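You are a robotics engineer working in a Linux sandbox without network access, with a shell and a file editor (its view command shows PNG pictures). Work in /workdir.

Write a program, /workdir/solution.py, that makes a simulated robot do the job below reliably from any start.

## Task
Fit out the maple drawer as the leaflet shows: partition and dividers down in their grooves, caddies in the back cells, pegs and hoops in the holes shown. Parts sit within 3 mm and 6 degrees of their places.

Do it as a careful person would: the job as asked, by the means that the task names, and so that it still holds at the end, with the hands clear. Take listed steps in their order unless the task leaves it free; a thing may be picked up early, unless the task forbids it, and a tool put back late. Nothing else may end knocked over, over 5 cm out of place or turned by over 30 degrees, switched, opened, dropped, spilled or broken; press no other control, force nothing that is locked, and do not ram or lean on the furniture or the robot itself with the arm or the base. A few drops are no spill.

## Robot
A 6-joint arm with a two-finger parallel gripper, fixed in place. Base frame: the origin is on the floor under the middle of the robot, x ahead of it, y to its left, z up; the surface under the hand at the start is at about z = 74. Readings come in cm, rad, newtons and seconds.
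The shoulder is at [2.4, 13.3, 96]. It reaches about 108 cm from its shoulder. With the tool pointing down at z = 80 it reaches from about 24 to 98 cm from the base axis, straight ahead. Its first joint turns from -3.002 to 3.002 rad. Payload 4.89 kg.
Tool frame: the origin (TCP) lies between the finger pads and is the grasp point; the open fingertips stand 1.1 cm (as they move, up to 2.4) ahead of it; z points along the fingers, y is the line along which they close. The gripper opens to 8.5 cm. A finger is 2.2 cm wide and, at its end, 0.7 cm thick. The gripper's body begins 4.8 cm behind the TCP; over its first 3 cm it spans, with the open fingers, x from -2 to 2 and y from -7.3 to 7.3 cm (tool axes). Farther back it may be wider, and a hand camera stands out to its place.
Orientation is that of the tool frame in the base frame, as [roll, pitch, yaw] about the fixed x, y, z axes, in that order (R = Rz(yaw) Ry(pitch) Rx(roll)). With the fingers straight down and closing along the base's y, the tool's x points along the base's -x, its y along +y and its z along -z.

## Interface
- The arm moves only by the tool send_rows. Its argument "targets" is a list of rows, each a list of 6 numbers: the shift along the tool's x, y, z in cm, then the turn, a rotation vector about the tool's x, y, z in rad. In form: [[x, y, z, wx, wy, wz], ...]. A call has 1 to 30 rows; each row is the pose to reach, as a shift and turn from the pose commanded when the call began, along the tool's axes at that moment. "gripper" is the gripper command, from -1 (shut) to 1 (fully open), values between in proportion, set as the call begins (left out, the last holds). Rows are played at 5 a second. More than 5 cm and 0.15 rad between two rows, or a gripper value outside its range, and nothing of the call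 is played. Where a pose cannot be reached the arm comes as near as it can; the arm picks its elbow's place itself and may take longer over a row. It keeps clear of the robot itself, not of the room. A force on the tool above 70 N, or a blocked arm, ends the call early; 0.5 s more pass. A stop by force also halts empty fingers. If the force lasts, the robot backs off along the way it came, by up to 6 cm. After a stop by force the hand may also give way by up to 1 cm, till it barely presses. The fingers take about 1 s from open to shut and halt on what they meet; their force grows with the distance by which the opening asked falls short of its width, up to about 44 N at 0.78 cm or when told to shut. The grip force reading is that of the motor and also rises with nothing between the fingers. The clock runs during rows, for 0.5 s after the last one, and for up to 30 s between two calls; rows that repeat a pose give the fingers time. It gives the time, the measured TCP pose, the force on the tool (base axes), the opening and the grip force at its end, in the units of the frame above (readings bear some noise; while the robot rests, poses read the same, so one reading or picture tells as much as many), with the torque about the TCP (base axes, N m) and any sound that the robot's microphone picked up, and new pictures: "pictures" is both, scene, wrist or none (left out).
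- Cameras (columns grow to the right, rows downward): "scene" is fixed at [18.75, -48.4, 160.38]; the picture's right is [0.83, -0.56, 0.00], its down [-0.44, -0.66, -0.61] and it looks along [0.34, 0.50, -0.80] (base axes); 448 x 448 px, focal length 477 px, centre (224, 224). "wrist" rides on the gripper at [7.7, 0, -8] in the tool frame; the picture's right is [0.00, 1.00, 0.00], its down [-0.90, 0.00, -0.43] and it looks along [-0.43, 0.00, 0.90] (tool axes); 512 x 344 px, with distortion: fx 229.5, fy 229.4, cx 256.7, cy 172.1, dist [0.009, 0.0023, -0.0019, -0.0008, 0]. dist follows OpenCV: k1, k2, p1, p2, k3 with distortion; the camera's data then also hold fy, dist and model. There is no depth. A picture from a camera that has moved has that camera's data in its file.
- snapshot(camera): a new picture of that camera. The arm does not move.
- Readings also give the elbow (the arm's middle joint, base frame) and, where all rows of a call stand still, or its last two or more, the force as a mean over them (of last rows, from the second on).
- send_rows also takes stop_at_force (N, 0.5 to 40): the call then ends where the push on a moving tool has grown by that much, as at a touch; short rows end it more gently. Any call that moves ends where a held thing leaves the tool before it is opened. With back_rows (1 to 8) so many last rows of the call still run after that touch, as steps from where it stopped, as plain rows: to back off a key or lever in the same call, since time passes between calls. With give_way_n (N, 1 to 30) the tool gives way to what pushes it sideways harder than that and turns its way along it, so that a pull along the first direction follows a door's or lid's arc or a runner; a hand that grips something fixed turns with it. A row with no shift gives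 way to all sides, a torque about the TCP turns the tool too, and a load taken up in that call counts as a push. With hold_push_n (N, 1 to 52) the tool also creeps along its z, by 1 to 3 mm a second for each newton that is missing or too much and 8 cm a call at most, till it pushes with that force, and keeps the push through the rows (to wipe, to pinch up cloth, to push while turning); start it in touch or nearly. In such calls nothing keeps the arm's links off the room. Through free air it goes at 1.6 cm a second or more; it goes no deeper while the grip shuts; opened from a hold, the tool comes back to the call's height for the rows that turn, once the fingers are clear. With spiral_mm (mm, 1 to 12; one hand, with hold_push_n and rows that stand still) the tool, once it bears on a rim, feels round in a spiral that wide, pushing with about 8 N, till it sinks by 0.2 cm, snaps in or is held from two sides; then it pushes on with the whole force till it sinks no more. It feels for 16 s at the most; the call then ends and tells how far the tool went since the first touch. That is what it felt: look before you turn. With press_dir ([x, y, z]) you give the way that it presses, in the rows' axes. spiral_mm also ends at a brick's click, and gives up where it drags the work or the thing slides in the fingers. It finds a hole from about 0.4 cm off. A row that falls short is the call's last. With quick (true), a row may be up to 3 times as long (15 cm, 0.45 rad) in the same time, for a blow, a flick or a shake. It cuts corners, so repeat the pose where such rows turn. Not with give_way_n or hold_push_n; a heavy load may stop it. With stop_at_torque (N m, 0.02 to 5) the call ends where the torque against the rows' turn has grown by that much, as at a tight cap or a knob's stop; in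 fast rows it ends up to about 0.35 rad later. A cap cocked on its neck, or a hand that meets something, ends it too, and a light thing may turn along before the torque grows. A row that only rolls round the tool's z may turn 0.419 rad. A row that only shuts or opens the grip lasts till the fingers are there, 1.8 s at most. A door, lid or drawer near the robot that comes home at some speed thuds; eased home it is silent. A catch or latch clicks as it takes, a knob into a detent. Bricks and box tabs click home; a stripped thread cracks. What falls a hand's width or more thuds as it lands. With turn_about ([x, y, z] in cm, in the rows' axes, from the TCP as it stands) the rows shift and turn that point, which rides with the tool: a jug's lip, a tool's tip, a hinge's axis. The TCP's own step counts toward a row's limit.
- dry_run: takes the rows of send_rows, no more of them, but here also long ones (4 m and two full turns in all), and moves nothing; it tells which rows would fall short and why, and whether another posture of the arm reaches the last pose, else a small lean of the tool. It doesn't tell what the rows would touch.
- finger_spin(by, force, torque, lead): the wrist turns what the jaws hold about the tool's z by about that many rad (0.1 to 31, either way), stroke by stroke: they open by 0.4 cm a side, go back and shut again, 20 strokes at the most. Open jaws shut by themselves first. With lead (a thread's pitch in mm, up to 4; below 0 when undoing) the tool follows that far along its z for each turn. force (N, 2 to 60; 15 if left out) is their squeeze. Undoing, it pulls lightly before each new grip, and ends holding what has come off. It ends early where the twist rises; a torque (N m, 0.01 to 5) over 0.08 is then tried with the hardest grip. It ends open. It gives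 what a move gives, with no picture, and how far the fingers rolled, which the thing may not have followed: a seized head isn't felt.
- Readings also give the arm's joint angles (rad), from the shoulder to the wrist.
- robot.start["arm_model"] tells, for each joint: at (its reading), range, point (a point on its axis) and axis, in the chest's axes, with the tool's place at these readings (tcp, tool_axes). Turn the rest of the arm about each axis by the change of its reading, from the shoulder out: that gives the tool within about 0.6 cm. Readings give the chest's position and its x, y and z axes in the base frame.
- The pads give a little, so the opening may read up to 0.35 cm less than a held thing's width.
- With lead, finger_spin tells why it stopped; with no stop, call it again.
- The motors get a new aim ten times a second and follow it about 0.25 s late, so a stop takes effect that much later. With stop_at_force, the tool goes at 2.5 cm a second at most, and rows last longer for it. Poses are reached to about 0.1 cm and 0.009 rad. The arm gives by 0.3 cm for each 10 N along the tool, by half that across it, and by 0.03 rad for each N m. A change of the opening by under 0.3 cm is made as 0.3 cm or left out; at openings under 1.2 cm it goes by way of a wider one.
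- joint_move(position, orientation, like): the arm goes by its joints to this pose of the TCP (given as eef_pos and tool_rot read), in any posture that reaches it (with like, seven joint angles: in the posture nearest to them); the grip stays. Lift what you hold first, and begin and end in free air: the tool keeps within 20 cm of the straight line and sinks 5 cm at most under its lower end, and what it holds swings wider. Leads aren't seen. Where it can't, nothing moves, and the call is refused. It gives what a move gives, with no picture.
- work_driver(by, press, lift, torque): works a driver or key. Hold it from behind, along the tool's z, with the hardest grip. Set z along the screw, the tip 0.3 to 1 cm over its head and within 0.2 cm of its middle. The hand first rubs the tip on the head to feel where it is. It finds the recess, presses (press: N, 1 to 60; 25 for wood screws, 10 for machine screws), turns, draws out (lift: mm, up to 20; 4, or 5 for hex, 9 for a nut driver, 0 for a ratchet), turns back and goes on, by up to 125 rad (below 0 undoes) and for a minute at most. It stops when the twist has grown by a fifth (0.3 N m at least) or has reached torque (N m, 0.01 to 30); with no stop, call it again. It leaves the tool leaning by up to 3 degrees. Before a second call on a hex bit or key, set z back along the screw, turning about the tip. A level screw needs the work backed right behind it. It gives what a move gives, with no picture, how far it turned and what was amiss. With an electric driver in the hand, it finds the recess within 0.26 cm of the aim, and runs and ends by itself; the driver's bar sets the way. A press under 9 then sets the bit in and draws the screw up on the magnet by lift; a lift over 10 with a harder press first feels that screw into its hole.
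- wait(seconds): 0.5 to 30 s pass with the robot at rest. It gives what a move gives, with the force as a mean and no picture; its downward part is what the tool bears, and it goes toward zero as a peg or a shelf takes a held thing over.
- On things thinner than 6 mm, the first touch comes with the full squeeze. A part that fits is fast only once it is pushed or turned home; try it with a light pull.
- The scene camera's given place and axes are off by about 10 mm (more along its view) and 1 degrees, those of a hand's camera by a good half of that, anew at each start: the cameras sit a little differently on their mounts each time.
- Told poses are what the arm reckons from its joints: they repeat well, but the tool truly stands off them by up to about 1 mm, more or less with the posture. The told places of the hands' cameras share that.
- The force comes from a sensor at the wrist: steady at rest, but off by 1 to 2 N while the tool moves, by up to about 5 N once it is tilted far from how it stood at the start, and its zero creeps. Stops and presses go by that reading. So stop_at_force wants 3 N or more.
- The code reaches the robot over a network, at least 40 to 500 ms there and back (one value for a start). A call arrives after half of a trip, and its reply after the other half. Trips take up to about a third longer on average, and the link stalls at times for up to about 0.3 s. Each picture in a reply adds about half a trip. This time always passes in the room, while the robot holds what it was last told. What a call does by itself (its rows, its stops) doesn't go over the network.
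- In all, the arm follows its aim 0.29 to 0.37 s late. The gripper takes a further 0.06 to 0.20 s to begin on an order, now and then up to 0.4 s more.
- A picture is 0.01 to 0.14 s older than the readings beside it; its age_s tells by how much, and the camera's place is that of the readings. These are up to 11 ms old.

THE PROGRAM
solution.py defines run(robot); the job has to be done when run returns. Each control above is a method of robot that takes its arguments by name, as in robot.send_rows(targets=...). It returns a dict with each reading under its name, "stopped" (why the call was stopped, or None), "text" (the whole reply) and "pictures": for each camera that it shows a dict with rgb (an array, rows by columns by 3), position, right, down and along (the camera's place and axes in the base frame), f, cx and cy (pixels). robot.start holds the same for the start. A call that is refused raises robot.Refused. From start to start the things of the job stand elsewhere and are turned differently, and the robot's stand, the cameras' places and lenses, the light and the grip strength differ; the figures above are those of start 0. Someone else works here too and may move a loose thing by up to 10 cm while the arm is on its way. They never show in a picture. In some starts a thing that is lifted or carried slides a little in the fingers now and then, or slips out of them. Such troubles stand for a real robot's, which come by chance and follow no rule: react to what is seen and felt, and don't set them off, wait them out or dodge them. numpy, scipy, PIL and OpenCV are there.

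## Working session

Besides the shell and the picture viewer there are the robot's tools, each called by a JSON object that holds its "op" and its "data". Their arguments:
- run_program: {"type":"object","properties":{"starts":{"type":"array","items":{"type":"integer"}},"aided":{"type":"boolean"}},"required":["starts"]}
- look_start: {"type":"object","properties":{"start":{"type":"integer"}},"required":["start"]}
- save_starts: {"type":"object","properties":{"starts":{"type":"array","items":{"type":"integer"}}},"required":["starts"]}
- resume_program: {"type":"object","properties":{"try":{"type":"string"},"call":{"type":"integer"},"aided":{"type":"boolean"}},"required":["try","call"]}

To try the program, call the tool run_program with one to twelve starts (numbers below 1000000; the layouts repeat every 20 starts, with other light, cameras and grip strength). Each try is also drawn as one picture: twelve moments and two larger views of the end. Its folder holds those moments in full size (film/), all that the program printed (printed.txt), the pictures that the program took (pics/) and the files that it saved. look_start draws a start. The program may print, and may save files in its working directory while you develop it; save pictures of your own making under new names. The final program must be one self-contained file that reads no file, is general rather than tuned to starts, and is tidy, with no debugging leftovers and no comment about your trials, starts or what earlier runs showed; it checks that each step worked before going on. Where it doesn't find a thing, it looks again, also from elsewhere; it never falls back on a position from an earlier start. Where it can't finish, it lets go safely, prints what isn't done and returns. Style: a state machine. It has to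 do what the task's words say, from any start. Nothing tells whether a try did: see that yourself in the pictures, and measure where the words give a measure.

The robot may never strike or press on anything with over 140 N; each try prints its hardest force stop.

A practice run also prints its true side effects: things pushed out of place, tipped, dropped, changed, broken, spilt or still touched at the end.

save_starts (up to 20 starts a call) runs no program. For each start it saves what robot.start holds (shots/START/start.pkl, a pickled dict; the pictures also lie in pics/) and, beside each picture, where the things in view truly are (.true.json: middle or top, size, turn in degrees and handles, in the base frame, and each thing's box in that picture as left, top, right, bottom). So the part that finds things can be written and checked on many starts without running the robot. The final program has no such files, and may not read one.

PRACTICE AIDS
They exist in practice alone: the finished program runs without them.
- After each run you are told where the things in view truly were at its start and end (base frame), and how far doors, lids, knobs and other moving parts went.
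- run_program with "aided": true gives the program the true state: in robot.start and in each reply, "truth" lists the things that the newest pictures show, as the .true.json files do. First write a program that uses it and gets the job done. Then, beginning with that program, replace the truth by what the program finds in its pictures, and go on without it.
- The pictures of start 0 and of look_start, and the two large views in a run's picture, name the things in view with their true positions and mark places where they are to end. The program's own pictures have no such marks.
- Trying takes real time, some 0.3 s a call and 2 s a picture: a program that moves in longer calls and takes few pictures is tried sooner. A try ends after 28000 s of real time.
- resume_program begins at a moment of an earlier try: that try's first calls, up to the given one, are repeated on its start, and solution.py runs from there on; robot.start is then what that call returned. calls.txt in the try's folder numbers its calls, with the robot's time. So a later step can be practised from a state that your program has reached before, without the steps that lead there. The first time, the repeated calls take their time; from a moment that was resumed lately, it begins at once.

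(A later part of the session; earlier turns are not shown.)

```bash
cd /workdir; cat src/g_world.py
```

```text
# ------------------------------------------------------------------------------ the parts and their places

Grip = collections.namedtuple("Grip", "tool width cost")
Slot = collections.namedtuple("Slot", "kind pose name")
X, Y, Z = np.eye(3)
BOTH_WAYS = [Frame(), level(0, 0, 0, np.pi)]


def grips(point, closing, width, depths, swings, shifts=(0.0,), approach=-Z, cost=0.0):
    """Tool poses in a part's frame: the fingertips pass the point by a depth, swung about the closing line."""
    found = []
    for depth, swing, shift, side in itertools.product(depths, mirrored(*swings) + [0], shifts, (1, -1)):
        y, z = side * closing, turn(swing * closing) @ approach
        x = cross(y, z)
        place = point + shift * cross(y, approach) + (depth - tip_reach(width)) * z
        found.append(Grip(Frame(place, np.c_[x, y, z]), width,
                          cost + abs(swing) + 1.5 * (depths[0] - depth) + 0.3 * abs(shift - shifts[0])))
    return found


def board_grips(thickness, shift):
    return grips([0, 0, -1.0], Y, thickness, (1.4, 0.5), (0.35, 0.7), (shift, -2.2, 2.2, -6.8, 6.8))


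def board_rescues(shape):
    """Grips for a fallen board: across its height from either face, and by its faces at any edge."""
    (length, thickness, height), found = np.round(shape.size, 1), []
    shifts = [0, *mirrored(2.2, 6.8, length / 2 - 2)]
    for side in (-1, 1):
        found += grips(shape.middle + side * (0.4 - thickness / 2) * -Y, Z, height, (0.25, 0.05, -0.15, -0.35),
                       (0.2, 0.35, 0.5), shifts, -side * Y, 1.0)
        found += grips(shape.middle + side * (height / 2 - 1) * Z, Y, thickness, (1.4, 0.5), (0.35, 0.7, 1.0),
                       shifts, -side * Z, 1.0)
        found += grips(shape.middle + side * (length / 2 - 1) * X, Y, thickness, (1.4,), (0.35, 0.7),
                       mirrored(1.2), -side * X, 1.0)
    return found


def hoop_grips(rolls):
    return [grip for roll in rolls for grip in grips([0, 0, 0], turn(roll * X) @ Y, 1.43, (1.35, 0.6), (0.3, 0.6),
                                                     approach=turn(roll * X) @ -Z, cost=abs(roll))]


def body_grips(point, closing, width, depths, approaches, shifts=(0.0,)):
    return [grip for approach in approaches
            for grip in grips(point, closing, width, depths, (0.25, 0.5), shifts, approach, 1.0)]


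class Kind:
    """A sort of thing.

    colour: its mean and spread beside maple; rise: how high over the table it rests as supplied;
    holds: grips for putting it in; rescues: further grips for a fallen one; turns: the ways round it fits;
    lies: the ways it can be laid down; entry: how far over its goal it meets its place;
    play: the yaw that its place allows; wobble: its roll in the fingers.
    """

    def __init__(self, shape, colour, rise=0.0, holds=(), rescues=(), turns=BOTH_WAYS, lies=QUARTER_TURNS[1:3],
                 entry=6.1, play=0.0035, wobble=0.001):
        self.shape, self.colour, self.turns, self.lies = shape, colour, turns, lies
        self.entry, self.play, self.wobble = entry, play, wobble
        self.stances = [(np.eye(3), rise)] + [(QUARTER_TURNS[3], 0.06)] * (shape is PEG)
        self.grips = sorted(holds, key=lambda grip: grip.cost)
        self.all_grips = sorted([*holds, *rescues], key=lambda grip: grip.cost)
        self.sames = turns if shape is PEG else [Frame()]

    def squared(self, pose):
        """A round thing that leans is taken to be turned about its own z so that its y is level."""
        if self.shape is not PEG or abs(pose.R[2, 2]) > 0.99:
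            return pose
        return pose @ level(0, 0, 0, np.arctan2(-pose.R[2, 1], -pose.R[2, 0]))

    def rested(self, pose):
        """The nearest pose in which the thing rests."""
        pose = self.squared(pose)
        axes, rise = max(self.stances, key=lambda stance: stance[0][2] @ pose.R[2])
        x, y, _ = pose(self.shape.middle)
        return level(x, y, TABLE_Z + rise, Frame(R=pose.R @ axes.T).yaw) @ self.shape.lying(axes)


PARTITIONS = Kind(PARTITION, ((0.17, -0.1, -1.2), (0.07, 0.12, 0.4)), 0.8, board_grips(1.2, 0),
                  board_rescues(PARTITION), [Frame()])
LONGS = Kind(LONG_DIVIDER, ((0.1, -0.1, -0.55), (0.08, 0.09, 0.42)), 0.8, board_grips(0.8, 0),
             board_rescues(LONG_DIVIDER))
CROSSES = Kind(CROSS_DIVIDER, ((0.34, -0.26, -0.92), (0.07, 0.11, 0.35)), 0.8, board_grips(0.8, 1.3),
               board_rescues(CROSS_DIVIDER))
CADDIES = Kind(CADDY, ((-0.14, 0.17, -1.15), (0.06, 0.06, 0.5)), 0.0,
               grips([0, 0, -0.9], Y, 1.2, (1.1, 0.5), (0.3, 0.6, 0.85))
               + grips([0, 0, -0.9], X, 3.4, (0.9, 0.5), (0.3, 0.6, 0.85), cost=2.0),
               body_grips([0, 0, -0.9], Y, 1.2, (0.9, 0), (X, -X))
               + body_grips([0, 0, -0.9], X, 3.4, (1.0, 0.4), (Y, -Y))
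               + body_grips([0, 0, -5.5], X, 5.26, (0.5, -0.7), (Z, Y, -Y)), lies=QUARTER_TURNS[:5], play=0.02)
HOOPS = Kind(HOOP, ((-0.09, 0.16, -0.85), (0.05, 0.06, 0.3)), 0.6,
             hoop_grips((0, -0.3, 0.3, -0.6, 0.6, -0.9, 0.9))
             + [grip for side in (-1, 1) for grip in grips([6.45 * side, 0, -2.6], X, 0.6, (0.7, 0.3, 0.05, -0.2),
                                                           (0.4, 0.7, 0.85, 0.95, 1.05, 1.15), cost=3.0)],
             hoop_grips(mirrored(1.2, 1.57, 1.9, 2.3, 2.7, 3.1))
             + [grip for side in (-1, 1) for grip in body_grips([6.45 * side, 0, -3], X, 0.6, (1.0, 0.5), (Y, -Y))],
             entry=0.9, play=0.007, wobble=0.01)
PEGS = Kind(PEG, ((0.17, -0.09, -1.03), (0.08, 0.1, 0.33)), 0.0,
            grips([0, 0, -1.3], Y, 1.97, (0.8,), (0.25, 0.5))
            + grips([0, 0, -2.0], Y, 1.97, (0.6, 0.35, 0.15), (0.5, 0.8, 0.95, 1.1, 1.25), cost=0.5),
            body_grips([0, 0, -3.5], Y, 1.97, (0.8, 0.45), [X], (0, -2, 2))
            + body_grips([0, 0, -5.5], Y, 1.97, (0.8,), [Z]),
            [level(0, 0, 0, yaw) for yaw in np.arange(24) * np.pi / 12], QUARTER_TURNS[3:4], entry=0.9, play=1.0)
FIXTURES = [Kind(LEAFLET, ((-0.06, 0.14, 0), (0.06, 0.07, 0.25))),
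            Kind(HOOP_BOARD, ((-0.04, -0.08, -0.05), (0.035, 0.045, 0.2)))]
BOARDS = [PARTITIONS, LONGS, CROSSES]

# The leaflet's steps in their order, in the drawer's frame.
SLOTS = ([Slot(PARTITIONS, level(0, 9.645, 5.0), "partition")]
         + [Slot(LONGS, level(0, y, 4.6), "long divider") for y in (16.5, 22.905)]
         + [Slot(CROSSES, level(x, 19.73, 4.6, np.pi / 2), "cross divider") for x in (4.4, -4.4)]
         + [Slot(CADDIES, level(8.65, y, 6.4, np.pi / 2), "caddy") for y in (13.17, 19.7, 26.17)]
         + [Slot(HOOPS, level(x, 0, 7.25, np.pi / 2), "hoop") for x in (10, 6, 2)]
         + [Slot(PEGS, level(x, y, 6.6), "peg") for x in (-2, -10) for y in (6.45, -2.15)])
# Flat tops of the drawer's walls.
RIMS = [level(0, -9.7, RIM), level(0, 29.8, RIM), level(13.26, 10, RIM, np.pi / 2)]
STOCK = collections.Counter(FIXTURES + [slot.kind for slot in SLOTS])


class Part:
    """A thing that has been found. One that lies askew keeps its pictures, as one alone does not place it."""

    def __init__(self, kind, pose, views=()):
        self.kind, self.shape, self.pose, self.views, self.slot = kind, kind.shape, pose, list(views), None

    @property
    def askew(self):
        return bool(self.views)

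    @property
    def middle(self):
        return self.pose(self.shape.middle)


# ------------------------------------------------------------------------------ what is known of the table

SEEN = 0.48
RESTING = np.array([0.5, 0.5, 0.03, 0.003, 0.003, 0.1])
ASKEW = np.array([0.5, 0.5, 0.5, 0.1, 0.1, 0.1])
SEATED = np.array([0.2, 0.06, 0.1, 0.002, 0.002, 0.003])
# Ways a part can slip in the fingers: how much better it has to fit and how far it has to have gone to be believed,
# its spread along the tool's x and z and about its y, and the shifts, slides downward and swings to start from.
SLIPS = [(0.08, 0.1, (0.1, 0.02, 0.003), (-0.6, -0.3, 0.3, 0.6), [0], [0]),
         (0.06, 0.38, (0.1, 0.15, 0.003), [0], np.arange(0.3, 2.5, 0.2), [0]),
         (0.15, 0.45, (0.3, 0.4, 0.05), [0], np.arange(-0.5, 2.1, 0.5), np.arange(-0.4, 0.41, 0.1))]


def along(axes, spread):
    """A spread of shifts and turns, given along other axes."""
    return np.sqrt(np.reshape(spread, (2, 3)) ** 2 @ axes ** 2).ravel()


def nearest(poses, pose):
    """The one of the poses that is turned most like a given one."""
    return max(poses, key=lambda other: np.sum(other.R * pose.R))


def solid_of(things):
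    return sum((shape.solid.placed(pose) for shape, pose in things), Solid())


class Obstacles:
    """The table and the things on it."""

    def __init__(self, things, floor=TABLE_Z):
        self.solid, self.floor = solid_of(things), floor
        self.skin = np.concatenate([pose(shape.skin) for shape, pose in things] + [np.zeros((1, 3))])

    def gap(self, shape, pose):
        """About how far a shape at this pose stays from everything."""
        points, skin = pose(shape.skin), pose.local(self.skin)
        skin = skin[(np.abs(skin - shape.middle) < shape.size / 2 + 1.5).all(1)]
        low = points[points[:, 2] < TABLE_Z + 11]
        near = self.solid.near(pose(shape.middle), norm(shape.size) / 2)
        return min(shape.solid.distance(skin).min(initial=9), near.distance(low).min(initial=9),
                   points[:, 2].min() - self.floor)

    @staticmethod
    def cells(points):
        return tuple(np.clip(points[:, :2] + 100.5, 0, 259).astype(int).T)

    def heights(self):
        heights = np.full((260, 260), TABLE_Z, np.float32)
        np.maximum.at(heights, self.cells(self.skin), self.skin[:, 2])
        return ndimage.maximum_filter(heights, 5)

    def rise(self, points):
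        """How far these points have to go up to be over everything."""
        return (self.heights[self.cells(points)] - points[:, 2]).max()


class World:
    """The things found so far. lost: where one of a kind went missing; berths: the slot in the rack of each board."""

    def __init__(self):
        self.lens, self.drawer, self.table, self.rack = Lens(), None, None, None
        self.parts, self.lost, self.berths = [], {}, []

    def things(self, without=None):
        things = [(DRAWER, self.drawer), (RACK, self.rack)]
        things += [(part.shape, part.pose) for part in self.parts if part is not without]
        return [(shape, pose) for shape, pose in things if pose]

    def screen(self, without=None):
        return solid_of(self.things(without))

    def missing(self, kind):
        return STOCK[kind] - sum(part.kind is kind for part in self.parts)

    def empty_slots(self):
        return [slot for slot in SLOTS if all(part.slot is not slot for part in self.parts)]

    def goals(self, slot):
        return [self.drawer @ slot.pose @ way for way in slot.kind.turns]

    def seated(self, pose, slot):
        goal = nearest(self.goals(slot), pose)
        off = angle(pose.R[:, 2], UP) if slot.kind is PEGS else norm(goal.step_to(pose)[3:])
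        return norm(pose.p - goal.p) < 0.35 and off < 0.08

    def seat(self, part, slot):
        part.slot, part.pose, part.views = slot, nearest(self.goals(slot), part.pose), []

    def forget(self, part):
        self.parts.remove(part)
        self.lost[part.kind] = part.middle

    def track_drawer(self, views):
        """Follow the drawer, and the parts in it; False if the pictures show that it is not where it was."""
        screen = solid_of(self.things()[1:])
        pose = fit_edges(views, DRAWER, self.drawer, [0.5, 0.5, 0, 0, 0, 0.03], (6, 3, 2), screen)
        matches = [match_holes(view, pose, 0.25) for view in views]
        hits, by_holes = edge_hits(views, DRAWER, pose, screen), sum(len(match.holes) for match in matches) >= 8
        log("   drawer edges", self.drawer.step_to(pose)[[0, 1, 5]] * [1, 1, 1000], "sup %.2f n %d" % (edge_support(views, DRAWER, pose, screen), len(hits)), [len(m.holes) for m in matches], pose.step_to(fit_holes(matches, pose))[[0, 1, 5]] * [1, 1, 1000] if by_holes else "")  #dev
        if len(hits) > 40 and hits.mean() < 0.4:
            return False
        if by_holes or len(hits) > 40:
            self.move_drawer(fit_holes(matches, pose) if by_holes else pose)
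        return True

    def move_drawer(self, pose):
        for part in self.parts:
            if part.slot:
                part.pose = pose @ self.drawer.inverse() @ part.pose
        self.drawer = pose

    def find_drawer(self, views):
        pose = best_drawer(views, [pose for view in views for pose, _ in grid_guesses(view)])
        if pose:
            self.move_drawer(pose)
        return bool(pose) and self.track_drawer(views)

    def track(self, part, views, earlier=()):
        """Follow a part in new pictures, with the help of earlier ones; False if they do not show it where it was."""
        screen = self.screen(part)
        spread = ASKEW if part.askew else along(part.pose.R, RESTING)
        pose = fit_edges([*(part.views or earlier), *views], part.shape, part.pose, spread, (7, 4, 2), screen)
        support = edge_support(views, part.shape, pose, screen)
        log("   track", nm(part), "sup %.2f n %d" % (support, len(edge_hits(views, part.shape, pose, screen))), "step", pose.p - part.pose.p, "%.3f" % norm(part.pose.step_to(pose)[3:]), "err", terr(part, pose))  #dev
        if support > SEEN:
            part.pose = part.kind.squared(pose)
            if part.askew:
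                part.views = (part.views + views)[-6:]
                self.brought_to_rest(part)
        return support > SEEN

    def fit_seated(self, part, slot, views):
        return fit_edges(views, part.shape, nearest(self.goals(slot), part.pose), SEATED, (5, 3, 2), self.screen(part))

    def sits(self, part, slot, views):
        """Whether the pictures show a part in a slot. Several of them also tell whether it is all the way down."""
        screen, pose = self.screen(part), self.fit_seated(part, slot, views)
        support, colour = edge_support(views, part.shape, pose, screen), colour_share(views, part.kind, pose, screen)
        log("   sits", nm(part), "sup %.2f col %.2f" % (support, colour), (self.drawer @ slot.pose).local(pose.p))  #dev
        if len(views) > 1:
            other = fit_edges(views, part.shape, pose.raised(0.5), ASKEW, (5, 3, 2), screen)
            log("     or", "sup %.2f" % edge_support(views, part.shape, other, screen), pose.step_to(other))  #dev
            if not self.seated(other, slot) and edge_support(views, part.shape, other, screen) > support + 0.15:
                return False
        return support > 0.33 and colour > -0.85

    def in_sight(self, part, views):
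        return len(edge_hits(views, part.shape, part.pose, self.screen(part))) > 60

    def confirm(self, part, views):
        if not self.in_sight(part, views):
            return True
        return self.sits(part, part.slot, views) if part.slot else self.track(part, views)

    def update(self, views, around=None):
        """Check what the pictures should show and look for what is missing; only around a point if one is given.

        Fallen things are looked for only near where they went missing, since other things may look like them.
        """
        if not self.track_drawer(views):
            self.find_drawer(views)
        near = [part for part in self.parts
                if around is None or part.shape.solid.distance(part.pose.local(around))[0] < 20]
        for part in [part for part in near if not self.confirm(part, views)]:
            self.forget(part)
        for kind in 2 * list(STOCK):
            if self.missing(kind):
                self.find(kind, views, around, False)
            self.find_rack()
        for kind, point in list(self.lost.items()):
            if self.missing(kind) and kind not in FIXTURES:
                self.find(kind, views, point, True)
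        for slot in self.empty_slots():
            part = Part(slot.kind, self.goals(slot)[0])
            if self.missing(slot.kind) and self.in_sight(part, views) and self.sits(part, slot, views):
                self.seat(part, slot)
                self.parts.append(part)

    def find_rack(self):
        """The rack is told by the five boards that stand in it."""
        boards = [part for part in self.parts if part.kind in BOARDS and not part.slot]
        if not self.rack and len(boards) == 5:
            yaw = np.angle(np.sum([np.exp(2j * part.pose.yaw) for part in boards])) / 2
            self.rack = level(*np.mean([part.middle[:2] for part in boards], 0), TABLE_Z, yaw)
            self.berths = [(part.shape, self.rack @ level(0, 4.2 * round(self.rack.local(part.middle)[1] / 4.2), 0.8))
                           for part in boards]

    def supported(self, part):
        """Whether a part is over the table and rests on it or on other things."""
        return self.table.holds(part.middle) and abs(Obstacles(self.things()).gap(part.shape, part.pose)) < 0.9

    def find(self, kind, views, around, askew):
        """Add the missing things of a kind that the pictures show, the plainest first."""
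        search = Search([Clues(view, self.things()) for view in views], kind, askew)
        cloud = self.table.cloud(around, np.inf if kind in FIXTURES else 112)
        found = list(filter(None, (self.polished(search, views, pose) for pose in search.candidates(cloud))))
        while found and self.missing(kind):
            screen = self.screen()
            found = [part for part in found if np.mean(screen.distance(part.pose(kind.shape.probes[0])) < 0) < 0.15
                     and (kind in FIXTURES or self.supported(part))]
            merits = np.reshape([(edge_support(views, kind.shape, part.pose, screen),
                                  colour_share(views, kind, part.pose, screen)) for part in found], (-1, 2))
            log("  find", nm(Part(kind, None)), askew, *["%.2f,%.2f/%.1f" % (*m, norm(terr(p, p.pose))) + "*" * int(p.askew) for m, p in sorted(zip(merits, found), key=lambda e: -e[0] @ [1, .4])[:4]])  #dev
            likely, plain = (merits @ [1, 0.4] * (merits > least).all(1) for least in ([0.36, 0.5], [SEEN, 0.05]))
            if not plain.any():
                if askew and likely.any():
                    self.lost[kind] = found[likely.argmax()].middle
                return
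            part = found.pop(plain.argmax())
            slots = [slot for slot in self.empty_slots() if slot.kind is kind and self.seated(part.pose, slot)]
            if slots:
                self.seat(part, slots[0])
            self.parts.append(part)

    def polished(self, search, views, pose):
        """A guess as a part, fitted to the edges and turned the right way round."""
        kind, shape, screen = search.kind, search.shape, self.screen()

        def fitted(start, spread, reaches=(3, 2)):
            return fit_edges(views, shape, start, spread, reaches, screen)

        def evidence(other):
            return (edge_hits(views, shape, other, screen) - 0.4).sum() + 2 * other.R[2, 2]

        pose = fitted(pose, ASKEW if search.fallen else along(pose.R, RESTING))
        if edge_support(views, shape, pose, screen) < 0.7 * SEEN:
            return None
        pose = max((fitted(pose @ shape.turned(axes), ASKEW) for axes in HALF_TURNS), key=evidence)
        for _ in range(3 * search.fallen):
            steps = RANDOM.normal(size=(4, 6)) * np.r_[0.4, 0.4, 0.4, 0.7 / shape.radii]
            starts = [(pose @ shape.turned(turn(step[3:]))).shifted(step[:3]) for step in steps]
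            pose = max([pose] + [fitted(start, 2 * ASKEW, (7, 4, 3, 2)) for start in starts], key=evidence)
        return self.brought_to_rest(Part(kind, kind.squared(pose), views))

    def brought_to_rest(self, part):
        """Take a part that seems askew to rest as usual, if its pictures bear that out nearly as well."""
        screen, pose = self.screen(part), part.kind.rested(part.pose)
        pose = fit_edges(part.views, part.shape, pose, along(pose.R, RESTING), (3, 2), screen)
        loose, resting = (edge_support(part.views, part.shape, other, screen) for other in (part.pose, pose))
        if resting > loose - 0.1:
            part.pose, part.views = pose, []
        return part

    def track_held(self, part, view, loose):
        """Follow a part in the fingers, where it may have slid, and swung too if it is loose."""
        hold, screen = view.tool.inverse() @ part.pose, self.screen(part)

        def fitted(shift, slide, swing, slack):
            start = (view.tool.nudged([shift, 0, 0, 0, swing, 0]) @ hold).raised(-slide)
            spread = along(hold.R, [slack[0], 0.15, slack[1], part.kind.wobble, slack[2], part.kind.wobble])
            pose = fit_edges([view], part.shape, start, spread, (5, 3, 2), screen)
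            crosswise = edge_hits([view], part.shape, pose, screen, 0.7)
            merit = edge_support([view], part.shape, pose, screen) + (crosswise.sum() + 0.8) / (len(crosswise) + 2)
            return merit / 2, pose

        best = firm = fitted(0, 0, 0, (0.15, 0.15, 0.03) if loose else (0.08, 0.02, 0.003))
        notes = [best]  #dev
        for margin, least, slack, *starts in SLIPS[:2 + loose]:
            other = max((fitted(*start, slack) for start in itertools.product(*starts)), key=lambda entry: entry[0])
            notes.append(other)  #dev
            if other[0] > best[0] + margin and norm(other[1](part.shape.foot) - firm[1](part.shape.foot)) > least:
                best = other
        log("   held", nm(part), *["%s%.2f %s" % ("*" * (p is best[1]), s, ((view.tool.inverse() @ p @ hold.inverse()).step_to(Frame()) * [-1, -1, -1, -1000, -1000, -1000])[[0, 1, 2, 4]]) for s, p in notes], "err", terr(part, best[1]))  #dev
        self.notes = notes  #dev
        if best[0] > 0.3:
            part.pose = best[1]
```

```bash
cd /workdir; cat src/h_plan.py
```

```text
# ------------------------------------------------------------------------------ planning

HOVER, WIDEST = 6.5, 8.5
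SIGHT = np.array([-0.3, 0.0, 0.954])
Plan = collections.namedtuple("Plan", "cost part grip pick opening aside", defaults=[None] * 5)
Shove = collections.namedtuple("Shove", "part start end drags")


def fits_round(shape, grip, opening):
    """Whether the open hand stays clear of the shape that it is to grip."""
    hand = hand_shape(round(opening, 1))
    return min(shape.solid.distance(grip.tool(hand.skin)).min(),
               hand.solid.distance(grip.tool.local(shape.skin)).min()) > 0.15


class Planner:
    """Chooses grips and ways that the arm reaches and that keep clear of things."""

    def __init__(self, arm, world):
        self.arm, self.world = arm, world

    def strain(self, tool, lift):
        """How far the wrist has to roll for a pose of the tool; infinite if the arm cannot work there."""
        if not all(self.arm.reaches(pose) for pose in (tool, tool.backed(HOVER), tool.raised(lift))):
            return np.inf
        return 0.04 * self.arm.posture(tool)[1] ** 2

    def crowding(self, tool, widths, obstacles):
        """How near the hand comes to things at a pose and on its way there; infinite if it would touch."""
        gap = min(obstacles.gap(hand_shape(round(width, 1)), tool.backed(back))
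                  for width, back in [(width, 0) for width in widths] + [(max(widths), 2), (max(widths), 5)])
        wrist = self.arm.wrist_points(tool)
        if gap < 0.1 or min(obstacles.solid.distance(wrist).min(), wrist[:, 2].min() - TABLE_Z) < 7.5:
            return np.inf
        return 1.5 * max(1.2 - gap, 0) ** 2

    def best_tool(self, tools, widths, obstacles, lift, bound):
        """The cost and the pose of the best of these tool poses, if it costs less than the bound."""
        best = bound, None
        leans = np.arccos(np.clip([-tool.R[2, 2] for tool in tools], -1, 1))
        costs = 2 * leans ** 2 + 0.5 * leans + [0.08 * (3 - np.sum(tool.R * self.arm.aim.R)) for tool in tools]
        for index in np.argsort(costs):
            tool, cost = tools[index], costs[index]
            if cost < best[0] and leans[index] < 1.3:
                cost += self.strain(tool, lift)
                cost += self.crowding(tool, widths, obstacles) if cost < best[0] else 0
                best = (cost, tool) if cost < best[0] else best
        return best

    def place(self, part, hold, width, goals, obstacles=None, bound=np.inf):
        """The cost and the tool's pose for putting a part, held this way, on the best of the goals."""
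        tools = [goal @ hold.inverse() for goal in goals]
        tools = [tool for tool in tools if tool.R[2] @ CAMERA_ON_TOOL > 3]
        obstacles = obstacles or Obstacles(self.world.things(part))
        return self.best_tool(tools, [min(width + 1, WIDEST)], obstacles, part.kind.entry + 2, bound)

    def pick(self, part, goals, grips, pose=None):
        """The best plan for taking a part, as it is or from another pose, to one of the goals; or None."""
        best, obstacles = Plan(np.inf), Obstacles(self.world.things(part))
        poses = [(pose or part.pose) @ way for way in part.kind.sames]
        for grip, (spare, extra) in itertools.product(grips, ((2.0, 0.0), (1.1, 0.8))):
            opening, bound = min(grip.width + spare, WIDEST), best.cost - grip.cost - extra
            if bound <= 0:
                continue
            taking, tool = self.best_tool([way @ grip.tool for way in poses], [grip.width, opening], obstacles, 3, bound)
            if tool and fits_round(part.shape, grip, opening):
                putting, end = self.place(part, grip.tool.inverse(), grip.width, goals, obstacles, bound - taking)
                best = Plan(grip.cost + extra + taking + putting, part, grip, tool, opening) if end else best
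        return best if best.part else None

    def berths(self, part):
        """Poses of a board in the rack's roomiest slot that fits it: those as supplied, and those on its end."""
        shape, others = part.shape, Obstacles(self.world.things(part)[2:])
        slots = [slot for owner, slot in self.world.berths if abs(owner.size[1] - shape.size[1]) < 0.1]
        slots = sorted(slots, key=lambda slot: -others.gap(shape, slot.raised(1) @ shape.lying(np.eye(3))))[:1]
        upright = [shape.lying(axes) for axes in HALF_TURNS[:2]]
        on_end = [shape.lying(QUARTER_TURNS[3] @ axes).shifted(end * X) for axes in HALF_TURNS for end in (-6.4, 6.4)]
        return [[slot @ pose for slot in slots for pose in poses if others.gap(shape, slot @ pose) > 0.7]
                for poses in (upright, on_end)]

    def clearings(self, part):
        """Poses of a part that lies on the table, at the two places with the most room around them."""
        table, obstacles, poses = self.world.table, Obstacles(self.world.things(part)), []
        points = table.points[np.abs(norm((table.points - self.arm.shoulder)[..., :2]) - 60) < 17]
        room = np.minimum(0.7 * table.room(points), obstacles.solid.distance(points + 0.5 * UP))
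        for _ in range(2):
            point = points[room.argmax()]
            room[norm(points - point) < 20] = 0
            poses += [level(*point, yaw) @ part.shape.lying(axes)
                      for axes in part.kind.lies for yaw in np.arange(8) * np.pi / 4]
        return [pose for pose in poses if obstacles.gap(part.shape, pose.raised(1.0)) > 0.95
                and table.room(pose(part.shape.skin)).min() > 2]

    def asides(self, part, goals):
        """Lists of poses to put a part down in: those from which it can be taken to a goal, then any others."""
        kind, clearings = part.kind, self.clearings(part)
        berths = self.berths(part) if kind in BOARDS else []
        onward = [[pose for pose in poses if self.pick(part, goals, kind.grips, pose)]
                  for poses in berths or [clearings]]
        lists = onward + berths[1:] + [clearings]
        return [[pose @ way for pose in poses for way in kind.sames] for poses in lists if poses]

    def detour(self, part, asides, pose=None):
        """A plan for putting a part aside, as it is or from another pose; or None."""
        for poses in asides:
            plan = self.pick(part, poses, part.kind.all_grips, pose)
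            if plan:
                return plan._replace(aside=poses)
        return None

    def slides(self, part, way):
        """Whether a part can go this way without pressing into what it touches or meeting anything else."""
        for thing in self.world.things(part):
            obstacle = Obstacles([thing], -np.inf)
            gaps = [obstacle.gap(part.shape, part.pose.shifted(share * way)) for share in np.linspace(0, 1, 7)]
            if min(gaps) < (0.4 if gaps[0] > 0.7 else min(gaps[0], 0) - 0.25):
                return False
        return True

    def stroke(self, part, way, drags):
        """A plan for moving a part this way with the shut fingers, pushing from behind or dragging from above."""
        obstacles, alone = Obstacles(self.world.things(part)), Obstacles([(part.shape, part.pose)])
        hand, heading, toward = hand_shape(0.0), np.arctan2(way[1], way[0]), -UP if drags else unit(way)
        for lean, depth, quarter in itertools.product((0, 0.28, -0.28), (0.7, 0.2), (1, 3, 0, 2)):
            axes = turn(lean * toward) @ hand_axes(heading + quarter * np.pi / 2)
            tool = Frame(part.pose(part.shape.pivot), axes).backed(tip_reach(0) - depth)
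            poses = (tool.shifted(-back * toward) for back in np.arange(16, 0, -0.3))
            touch = next((pose for pose in poses if alone.gap(hand, pose) < 0.1), tool)
            start, end = touch.shifted(-1.2 * toward), touch.shifted(way)
            if all(self.strain(pose, 0) + self.crowding(pose, [0.0], obstacles) < np.inf
                   for pose in [start] + self.arm.between(start, end, 1.5, 1)):
                return Shove(part, start, end, drags)
        return None

    def climb(self, part):
        """A plan for dragging a board that lies tilted against something low up onto it; or None."""
        upward = part.pose.R[:, 2] * np.sign(part.pose.R[2, 2])
        if part.kind in BOARDS and 0.3 < upward[2] < 0.8 and self.slides(part, 3 * upward):
            return self.stroke(part, 4 * upward, True)
        return None

    def shove(self, part, asides):
        """A plan for moving a part that cannot be gripped to where it can, or else to somewhere else; or None."""
        longest, shoves = part.pose.R[:, part.shape.size.argmax()], []
        flat = part.kind in BOARDS and abs(part.pose.R[2, 1]) > 0.55
        for eighths, length in itertools.product(((0, 4), (2, 6, 1, 3, 5, 7)), (6.0, 9.5, 13.0)):
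            for eighth in eighths:
                way = length * spin(np.arctan2(longest[1], longest[0]) + eighth * np.pi / 4) @ X
                if self.slides(part, way) and self.world.table.room(part.middle[None] + way)[0] > 7:
                    shove = self.stroke(part, way, False) or flat and self.stroke(part, way, True)
                    shoves += [shove] if shove else []
                    if shove and self.detour(part, asides, part.pose.shifted(way)):
                        return shove
        return self.climb(part) or (shoves[RANDOM.integers(len(shoves))] if shoves else None)

    def plan(self, parts, goals):
        """The simplest plan for one of these parts. Those in the drawer come first, those under others last."""
        options, asides = [], functools.lru_cache(None)(lambda part: self.asides(part, goals))
        methods = (lambda part: self.pick(part, goals, part.kind.grips),
                   lambda part: self.detour(part, asides(part)), lambda part: self.shove(part, asides(part)))
        for part in parts:
            outside = (np.abs(self.world.drawer.local(part.middle) - DRAWER.middle) > DRAWER.size / 2)[:2].any()
            covered, distance = not self.slides(part, 6 * UP), norm(part.middle - goals[0].p)
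            options += [((outside, covered, rank, not part.askew, distance), method, part)
                        for rank, method in enumerate(methods)]
        for key, method, part in sorted(options, key=lambda option: option[0]):
            plan = method(part)
            log("   chose", ("direct", "detour", "shove")[key[2]], np.array(key), part.middle, part.pose.R[2], bool(plan), "err", terr(part, part.pose))  #dev
            if plan:
                return plan
        return None

    def route(self, end, held=None):
        """Waypoints that take the hand, and a part in it, over everything to a pose."""
        start, obstacles = self.arm.aim, Obstacles(self.world.things(held))
        body = np.concatenate([hand_shape(width).skin for width in (0.0, WIDEST)])
        if held:
            body = np.concatenate([body, self.arm.pose.local(held.pose(held.shape.skin))])
        height = min(start.p[2], end.p[2])
        for _ in range(4):
            over = [self.arm.drawn_in(pose.at_height(max(height, pose.p[2]))) for pose in (start, end)]
            path = [over[0]] + self.arm.between(*over, 2.0, 0.1)
            rises = [pose.p[2] + obstacles.rise(pose(body)) + 2.6 for pose in path]
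            if all(rise < pose.p[2] + 0.3 for rise, pose in zip(rises, path)):
                break
            height = max(rises)
        return over

    def viewpoint(self, eye, target, yaw):
        """A pose of the tool that puts the camera at the eye, or as near as it gets, looking at the target."""
        inward = unit((self.arm.shoulder - eye) * [1, 1, 0])
        for way in range(0, 60, 2):
            place, axes = eye + way * inward, hand_axes(yaw)
            sight, wanted = axes @ SIGHT, unit(target - place)
            axes = turn(unit(cross(sight, wanted)) * angle(sight, wanted)) @ axes
            pose = Frame(place - axes @ CAMERA_ON_TOOL, axes)
            if self.arm.reaches(pose, 1.5):
                return pose
        return None
```

```bash
cd /workdir; cat src/i_job.py
```

```text
# ------------------------------------------------------------------------------ the job

# Camera places, points to look at and yaws of the hand that cover the table within the arm's reach.
SURVEY = [((48, 15, 124), (60, 15), 0), ((36, -24, 114), (42, -22), -0.3), ((55, -6, 112), (58, -8), -1.5),
          ((58, -32, 112), (61, -38), -1.5), ((66, -28, 112), (83, -28), -0.3), ((68, 6, 114), (88, 2), 0),
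          ((70, 30, 112), (68, 42), 1.4), ((46, 54, 112), (60, 44), 0.3)]
CLOSE_VIEWS = [((0, -8, 25), 1.4), ((-12, 0, 23), 0), ((0, -3, 25), -1.4)]
WIGGLES = (0.14, 0.22, 0.32)


class Stuck(Exception):
    """The job cannot go on."""


class Job:
    """The state machine. Each state is a method that returns the next state, or None at the end."""

    def __init__(self, robot):
        self.robot, self.arm, self.world = robot, Arm(robot), World()
        self.planner = Planner(self.arm, self.world)
        self.tries = collections.Counter()
        self.slot = self.part = self.plan = self.aside = self.hold = self.target = None
        self.sighting, self.first_hold, self.loose = [], None, False

    def run(self):
        state = self.survey
        try:
            while state:
                self.robot.tag = state.__name__; log("%6.1f" % self.arm.reply["clock"], state.__name__, self.slot.name if self.slot else "", self.arm.pose.p, "w", self.arm.width)  #dev
                state = state()
        except (Stuck, self.robot.Refused) as trouble:
            self.give_up(trouble)

    # Helpers of the states.

    def count(self, what, most):
        """Count another try at something for the present slot."""
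        key = what, SLOTS.index(self.slot) if self.slot else None
        self.tries[key] += 1
        if self.tries[key] > most:
            raise Stuck(f"could not {what}")
        return self.tries[key]

    def picture(self):
        reply = {**self.arm.reply, **self.robot.snapshot(camera="wrist")}
        set_truth(reply)  #dev
        return View(reply, self.world.lens)

    def holding(self):
        """Whether the part is still in the fingers; it is taken to move with them."""
        if self.hold:
            self.part.pose = self.arm.pose @ self.hold
        return bool(self.hold) and self.arm.width > 0.25

    def travel(self, end, width=None):
        first, second = self.planner.route(end, self.part if self.holding() else None)
        return self.arm.move(first, first, second, end, rest=2, width=width)

    def look_from(self, eye, target, yaw):
        pose = self.planner.viewpoint(np.array(eye, float), np.array(target, float), yaw)
        if pose:
            self.travel(self.planner.route(pose, self.part if self.holding() else None)[1])
        return self.picture()

    def look_over_table(self, attempt=1):
        shift = np.array([-4, 5, 3]) * (attempt - 1)
        return [self.look_from(eye + shift, (*target, PEGBOARD_Z), yaw) for eye, target, yaw in SURVEY]

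    def look_around(self, point, radius, height, count=4):
        heading = self.arm.posture(Frame(point, DOWN))[0]
        target = np.r_[point[:2], max(point[2], TABLE_Z + 3)]
        yaws = heading + np.linspace(-2.3, 2.3, count) * (1 if self.arm.split(self.arm.aim)[6] < heading else -1)
        return [self.look_from(target + spin(yaw) @ [-radius, 0, height], target, yaw) for yaw in yaws]

    def let_go(self):
        self.hold = None
        self.arm.jaws(min(self.arm.width + 1.0, WIDEST))
        self.arm.move(self.arm.aim.backed(2), self.arm.aim.backed(HOVER + 1), stride=2.0, rest=2)

    def lose(self):
        """Forget the part. One that has slipped out of the fingers did so a little way back, and has fallen."""
        log("   LOSE", self.arm.pose.p, self.arm.reply["stopped"], self.arm.reply.get("heard"))  #dev
        if self.hold:
            back = (self.plan.pick.p - self.arm.pose.p) * [1, 1, 0]
            self.part.pose = self.part.pose.shifted(unit(back) * min(norm(back), 5)).at_height(TABLE_Z)
        self.hold = None
        self.world.forget(self.part)
        return self.search

    def height(self):
        """How far the held part is above its goal."""
        return self.arm.pose.p[2] - self.target.p[2]

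    def goals(self):
        return self.aside or self.world.goals(self.slot)

    def aim_at(self, goals):
        """Set the tool's target for the held part from what is known now; False if there is none."""
        self.hold = self.arm.pose.inverse() @ self.part.pose
        self.target = self.planner.place(self.part, self.hold, self.arm.width, goals)[1]
        return bool(self.target)

    def aim_aside(self):
        """Set a target for putting the held part down, to take it anew; False if there is none."""
        asides = self.planner.asides(self.part, self.world.goals(self.slot))
        self.aside = next((poses for poses in asides if self.aim_at(poses)), None)
        return bool(self.aside)

    def measure(self):
        """Look at the held part and the drawer together; False if the part is gone or the drawer has moved."""
        if not self.holding():
            return False
        view = self.picture()
        self.world.track_held(self.part, view, self.loose)
        found = self.world.track_drawer([view])
        return (self.aim_at([nearest(self.goals(), self.part.pose)]) or self.aim_at(self.goals())) and found

    def plumb(self):
        """Make up for what is still wrong with the tool's turn, so that the part's lowest end comes down true."""
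        shape, pose = self.part.shape, self.target @ self.hold
        foot = self.hold(shape.middle - np.abs(pose.R[2]) @ shape.size / 2 * pose.R[2])
        self.target = Frame(self.target(foot) - self.arm.pose.R @ foot, self.arm.aim.R)

    def wiggle(self, radius):
        """Circle with a light push on the part, so that it drops over the edge that it has caught on."""
        middle, hold = self.arm.aim.at_height(self.arm.pose.p[2] - 0.2) @ self.hold, self.hold.inverse()
        twist = radius / 20 * (self.part.kind in (HOOPS, CADDIES))
        poses = [Frame(middle.p + spin(phase) @ [radius, 0, 0], spin(twist * np.sin(2 * phase)) @ middle.R) @ hold
                 for phase in np.linspace(0, 2.5 * np.pi, 11)]
        self.arm.play([middle @ hold] + poses + [middle @ hold])

    # The states.

    def survey(self):
        """Look over the table, learn the camera from the pegboard, and find all things."""
        attempt = self.count("find the drawer", 3)
        views = self.look_over_table(attempt)
        guesses = [guess for view in views for guess in grid_guesses(view, 1)]
        if not guesses:
            return self.survey
        grid = max(guesses, key=lambda guess: len(guess[1].holes))[0].p
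        views += [self.look_from(grid + offset, grid, yaw) for offset, yaw in CLOSE_VIEWS]
        self.world.lens.mount = np.zeros(6)
        self.world.drawer = calibrate(views, self.world.lens)
        if not self.world.drawer:
            return self.survey
        log("  mount", self.world.lens.mount, "drawer", self.world.drawer.p, self.world.drawer.yaw)  #dev
        self.world.table = Table(views)
        self.world.update(views[:len(SURVEY) + 1])
        self.world.table.add(self.world.things())
        return self.choose

    def choose(self):
        """Choose a part for the leaflet's next step, and how to take it."""
        slots = self.world.empty_slots()
        if not slots:
            return self.inspect
        self.slot = slots[0]
        parts = [part for part in self.world.parts if part.kind is self.slot.kind and not part.slot]
        self.plan = self.planner.plan(parts, self.world.goals(self.slot))
        if not self.plan:
            self.world.lost.update({part.kind: part.middle for part in parts[:1]})
            return self.search
        self.part, self.tries["misses"] = self.plan.part, 0
        if isinstance(self.plan, Shove):
            return self.shove
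        self.aside = self.plan.aside
        return self.approach

    def shove(self):
        """Push or drag a fallen part, which the fingers cannot get round, clear of its neighbours."""
        self.count(f"push the {self.slot.name} clear", 6)
        arm, (part, start, end, drags) = self.arm, self.plan
        way = (end.p - start.p) * [1, 1, 0]
        self.travel(start.backed(HOVER), 0)
        if arm.feel(start):
            if not drags:
                arm.feel(end, 10)
            elif not arm.feel(start.raised(-2.5), 4):
                arm.play(arm.between(arm.aim, arm.aim.shifted(way), max(0.2, norm(way) / 29), 1), hold_push_n=4)
            log("   shoved", drags, arm.pose.p - start.p, end.p - start.p, arm.force, (arm.reply["stopped"] or "")[:50])  #dev
            part.pose = part.pose.shifted((arm.pose.p - start.p) * [1, 1, 0])
            arm.move(arm.aim.shifted(UP if drags else -unit(way)))
        arm.move(arm.aim.backed(HOVER), stride=2.0)
        return self.lose()

    def search(self):
        """Look again for what is missing: first where it was last seen, then everywhere."""
        attempt = self.count(f"find a {self.slot.name} that can be taken", 12)
        point, misses = self.world.lost.get(self.slot.kind), self.tries["misses"]
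        if point is None or misses % 3 == 2:
            self.world.update(self.look_over_table(1 + attempt % 2))
        else:
            self.world.update(self.look_around(point, *((13, 29, 4), (9, 24, 5))[misses % 3]), point)
        self.tries["misses"] += 1
        return self.choose

    def approach(self):
        """Hover over the part and see where it is now."""
        self.count(f"get at the {self.slot.name}", 16)
        log("   plan cost %.2f" % self.plan.cost, "grip", self.plan.grip.tool.p, "lean %.2f" % angle(self.plan.pick.R[:, 2], -UP), "open", self.plan.opening, "roll %.2f" % self.arm.posture(self.plan.pick)[1])  #dev
        self.travel(self.plan.pick.backed(HOVER), self.plan.opening)
        self.sighting = [self.picture()]
        if not self.world.track(self.part, self.sighting):
            return self.lose()
        grips = self.part.kind.all_grips if self.aside else self.part.kind.grips
        before, self.plan = self.plan, self.planner.pick(self.part, self.goals(), grips)
        if not self.plan:
            return self.choose
        change = before.pick.step_to(self.plan.pick)
        return self.grasp if norm(change[:3]) < 1.5 and norm(change[3:]) < 0.3 else self.approach

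    def grasp(self):
        """Put the fingers round the part, check that it is between them, and close them."""
        arm, part, pick = self.arm, self.part, self.plan.pick
        arm.move(pick.backed(4.0), pick.backed(3.0), stride=2.0, rest=0, width=self.plan.opening)
        arm.feel(pick)
        log("   at pick", arm.pose.step_to(pick) * [1, 1, 1, 1e3, 1e3, 1e3], (arm.reply["stopped"] or "")[:60])  #dev
        seen = self.world.track(part, [self.picture()], self.sighting)
        step = min((arm.pose.step_to(part.pose @ way @ self.plan.grip.tool) for way in part.kind.sames), key=norm)
        if not seen or (np.abs(step[:3]) > [0.6, 0.4, 0.5]).any():
            arm.move(arm.aim.backed(HOVER), stride=2.0)
            return self.choose if seen else self.lose()
        arm.jaws(0)
        log("   closed", arm.width, "step", step)  #dev
        if abs(arm.width - self.plan.grip.width) > 0.35:
            arm.jaws(self.plan.opening)
            arm.move(arm.aim.backed(HOVER), stride=2.0)
            return self.lose()
        self.hold = self.first_hold = Frame().nudged(step * [1, 0, 1, 0, 1, 0]) @ self.plan.grip.tool.inverse()
        self.loose, part.views = arm.width > 5 if part.kind in BOARDS else part.askew, []
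        return self.carry

    def carry(self):
        """Lift the part and take it to above its goal."""
        self.count(f"carry the {self.slot.name}", 24)
        if self.holding() and (self.aim_at(self.goals()) or self.aim_aside()):
            step = self.arm.pose.step_to(self.target)
            if not self.aside and norm(step[:2]) < 0.5 and abs(step[2]) < 1.5 and norm(step[3:]) < 0.1:
                return self.insert
            self.arm.move(self.arm.aim.raised(2.0), stride=1.2, rest=0)
        if self.holding() and self.target:
            self.travel(self.planner.route(self.target.raised(self.part.kind.entry + 2.5), self.part)[1])
        if not self.holding():
            return self.lose()
        if not self.target:
            raise Stuck(f"could not bring the {self.slot.name} to its place")
        return self.carry if self.arm.stopped else self.set_aside if self.aside else self.align

    def set_aside(self):
        """Put the part down by feel, to take it anew with a better grip. A board has to drop into the rack's slot."""
        arm, part = self.arm, self.part
        self.measure()
        if self.holding() and self.target:
            arm.move(self.target.at_height(arm.aim.p[2]), self.target.raised(4.0), stride=2.0, rest=0)
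            arm.settle(self.target.raised(2.8), 0.006)
            self.measure()
        if not (self.holding() and self.target):
            return self.carry
        self.plumb()
        for offset in (0, 0.25, -0.25, 0.5, -0.5):
            aim = self.target.shifted(offset * (self.target @ self.hold).R[:, 1])
            arm.move(arm.aim.at_height(aim.p[2] + 2.5), aim.raised(2.5), stride=1.0)
            arm.feel(aim.raised(-1.0), 4)
            log("   aside %.2f" % self.height(), part.pose.R[2], arm.force, (arm.reply["stopped"] or "")[:50])  #dev
            if not self.holding():
                return self.lose()
            if self.height() < 0.8 or part.kind not in BOARDS:
                self.let_go()
                part.views = [self.picture()]
                seen = self.world.track(part, self.look_around(part.middle, 13, 29, 3))
                return self.choose if seen else self.lose()
        return self.carry

    def align(self):
        """Bring the part just above its place, by what the camera shows of both."""
        self.count(f"line up the {self.slot.name}", 16)
        tolerances = [0.008, 0.008, self.part.kind.play]
        for attempt in range(4):
            if not self.measure():
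                return self.reorient if self.holding() else self.lose()
            hover = self.target.raised(self.part.kind.entry + 1.2)
            log("   off", hover.p - self.arm.pose.p, turn_vector(hover.R @ self.arm.pose.R.T) * 1e3)  #dev
            near = norm(hover.p - self.arm.pose.p) < 0.3
            if attempt and near and (attempt > 1 or self.arm.turned_as(hover, tolerances)):
                break
            if self.height() > self.part.kind.entry + 3.5:
                self.arm.move(hover.at_height(self.arm.aim.p[2]), hover.raised(1.0), stride=2.0, rest=0)
            if not self.holding() or not self.arm.settle(hover, tolerances):
                return self.carry
        return self.insert

    def reorient(self):
        """Look for the drawer from higher up, with the part in the hand."""
        self.count(f"find the drawer for the {self.slot.name}", 3)
        views = self.look_around(self.world.drawer([0, 6, 0]), 12, 36)
        if self.holding() and not self.world.track_drawer(views):
            self.world.find_drawer(views)
        return self.carry

    def insert(self):
        """Lower the part by feel, and search in small circles where it catches."""
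        arm, kind = self.arm, self.part.kind
        attempt = self.count(f"get the {self.slot.name} down into its place", 10)
        self.plumb()
        arm.move(self.target.raised(min(self.height(), kind.entry + 0.7)), rest=0)
        if kind in BOARDS and attempt > 1 and self.height() > kind.entry:
            arm.move(self.target.raised(kind.entry), stride=0.3, rest=2)
            self.wiggle(WIGGLES[(attempt - 2) % 3])
        for caught in range(4):
            arm.feel(arm.aim.at_height(self.target.p[2] - 0.5), 4 + 2 * caught)
            log("   down %.2f" % self.height(), (arm.pose.p - self.target.p)[:2], arm.force, arm.reply["wrist_torque"], (arm.reply["stopped"] or "")[:50])  #dev
            if not self.holding():
                return self.lose()
            if self.height() < (1.5 if kind.entry > 1.5 else 0.28 if caught < 3 else 0.65):
                if kind is PEGS and caught and not self.world.sits(self.part, self.slot, [self.picture()]):
                    break
                return self.centre
            if caught == 3 or kind in BOARDS and self.height() > 3.6:
                break
            if kind is PEGS or kind is HOOPS and caught == 1:
                arm.play([arm.aim] * 10, hold_push_n=10, spiral_mm=3 + caught, press_dir=list(-arm.aim.R[2]))
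            else:
                self.wiggle(WIGGLES[caught])
            log("   searched %.2f" % self.height(), (arm.pose.p - self.target.p)[:2], arm.force, arm.reply["wrist_torque"], (arm.reply["stopped"] or "")[:70])  #dev
        arm.move(arm.aim.at_height(self.target.p[2] + kind.entry + 3), stride=1.0, rest=2)
        if kind not in BOARDS:
            self.hold, self.loose = self.first_hold, not self.loose
        return self.lose() if not self.holding() else self.straighten if kind in BOARDS else self.align

    def straighten(self):
        """Press a board that has caught, and so may have swung in the fingers, lightly onto the drawer's flat rim."""
        arm, part = self.arm, self.part
        rims = [self.world.drawer @ rim.raised(part.shape.size[2]) @ way for rim in RIMS for way in BOTH_WAYS]
        if self.aim_at(rims) and arm.move(self.target.raised(3.0), stride=3.0):
            arm.feel(self.target.raised(-2.0), 12)
            arm.move(arm.aim.raised(-0.2), rest=3)
            log("   on rim %.2f" % self.height(), arm.force, (arm.reply["stopped"] or "")[:50])  #dev
            if self.holding():
                self.hold = arm.pose.inverse() @ part.pose.at_height(rims[0].p[2] - 0.1)
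        if self.holding() and self.count(f"straighten the {self.slot.name}", 9) % 3 == 0:
            self.aim_aside()
        return self.carry

    def centre(self):
        """Slide a board in its grooves till its notches are where the cross dividers will come down."""
        arm, world = self.arm, self.world
        for _ in range(4 * (self.part.kind in (PARTITIONS, LONGS))):
            views = [self.picture()]
            if not (self.holding() and world.track_drawer(views)):
                break
            shift = world.drawer.local(world.fit_seated(self.part, self.slot, views).p)[0]
            log("   centre %.2f" % shift)  #dev
            if abs(shift) < 0.05:
                break
            aim = arm.aim.shifted(-np.clip(shift, -0.25, 0.25) * world.drawer.R[:, 0])
            arm.move(aim.raised(0.5), aim, stride=0.5, rest=2)
        return self.release if self.holding() else self.lose()

    def release(self):
        """Let go, back off, and check that the part sits in its place."""
        self.let_go()
        views = [self.picture()]
        self.world.track_drawer(views)
        if not self.world.sits(self.part, self.slot, views):
            return self.lose()
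        self.world.seat(self.part, self.slot)
        return self.choose

    def inspect(self):
        """Look at the finished drawer from four sides, and go back to whatever is out of place."""
        self.count("get all parts to stay in their places", 3)
        middle = self.world.drawer([0, 9, 0])
        self.world.update(self.look_around(middle, 12, 31), middle)
        if self.world.empty_slots():
            return self.choose
        print("All parts sit in their places.")
        return None

    def give_up(self, trouble):
        """Put down what the hand holds, draw back, and tell what is left to do."""
        log("GIVE UP", trouble)  #dev
        if self.holding():
            self.arm.feel(self.arm.aim.at_height(TABLE_Z + 2.5))
            self.let_go()
        self.arm.move(self.arm.drawn_in(self.arm.aim.at_height(max(self.arm.aim.p[2], TABLE_Z + 22))))
        left = collections.Counter(slot.name for slot in self.world.empty_slots())
        print(f"Stopped: {trouble}. Not in place:", ", ".join(f"{count} x {name}" for name, count in left.items()))


def run(robot):
    Job(robot).run()
```

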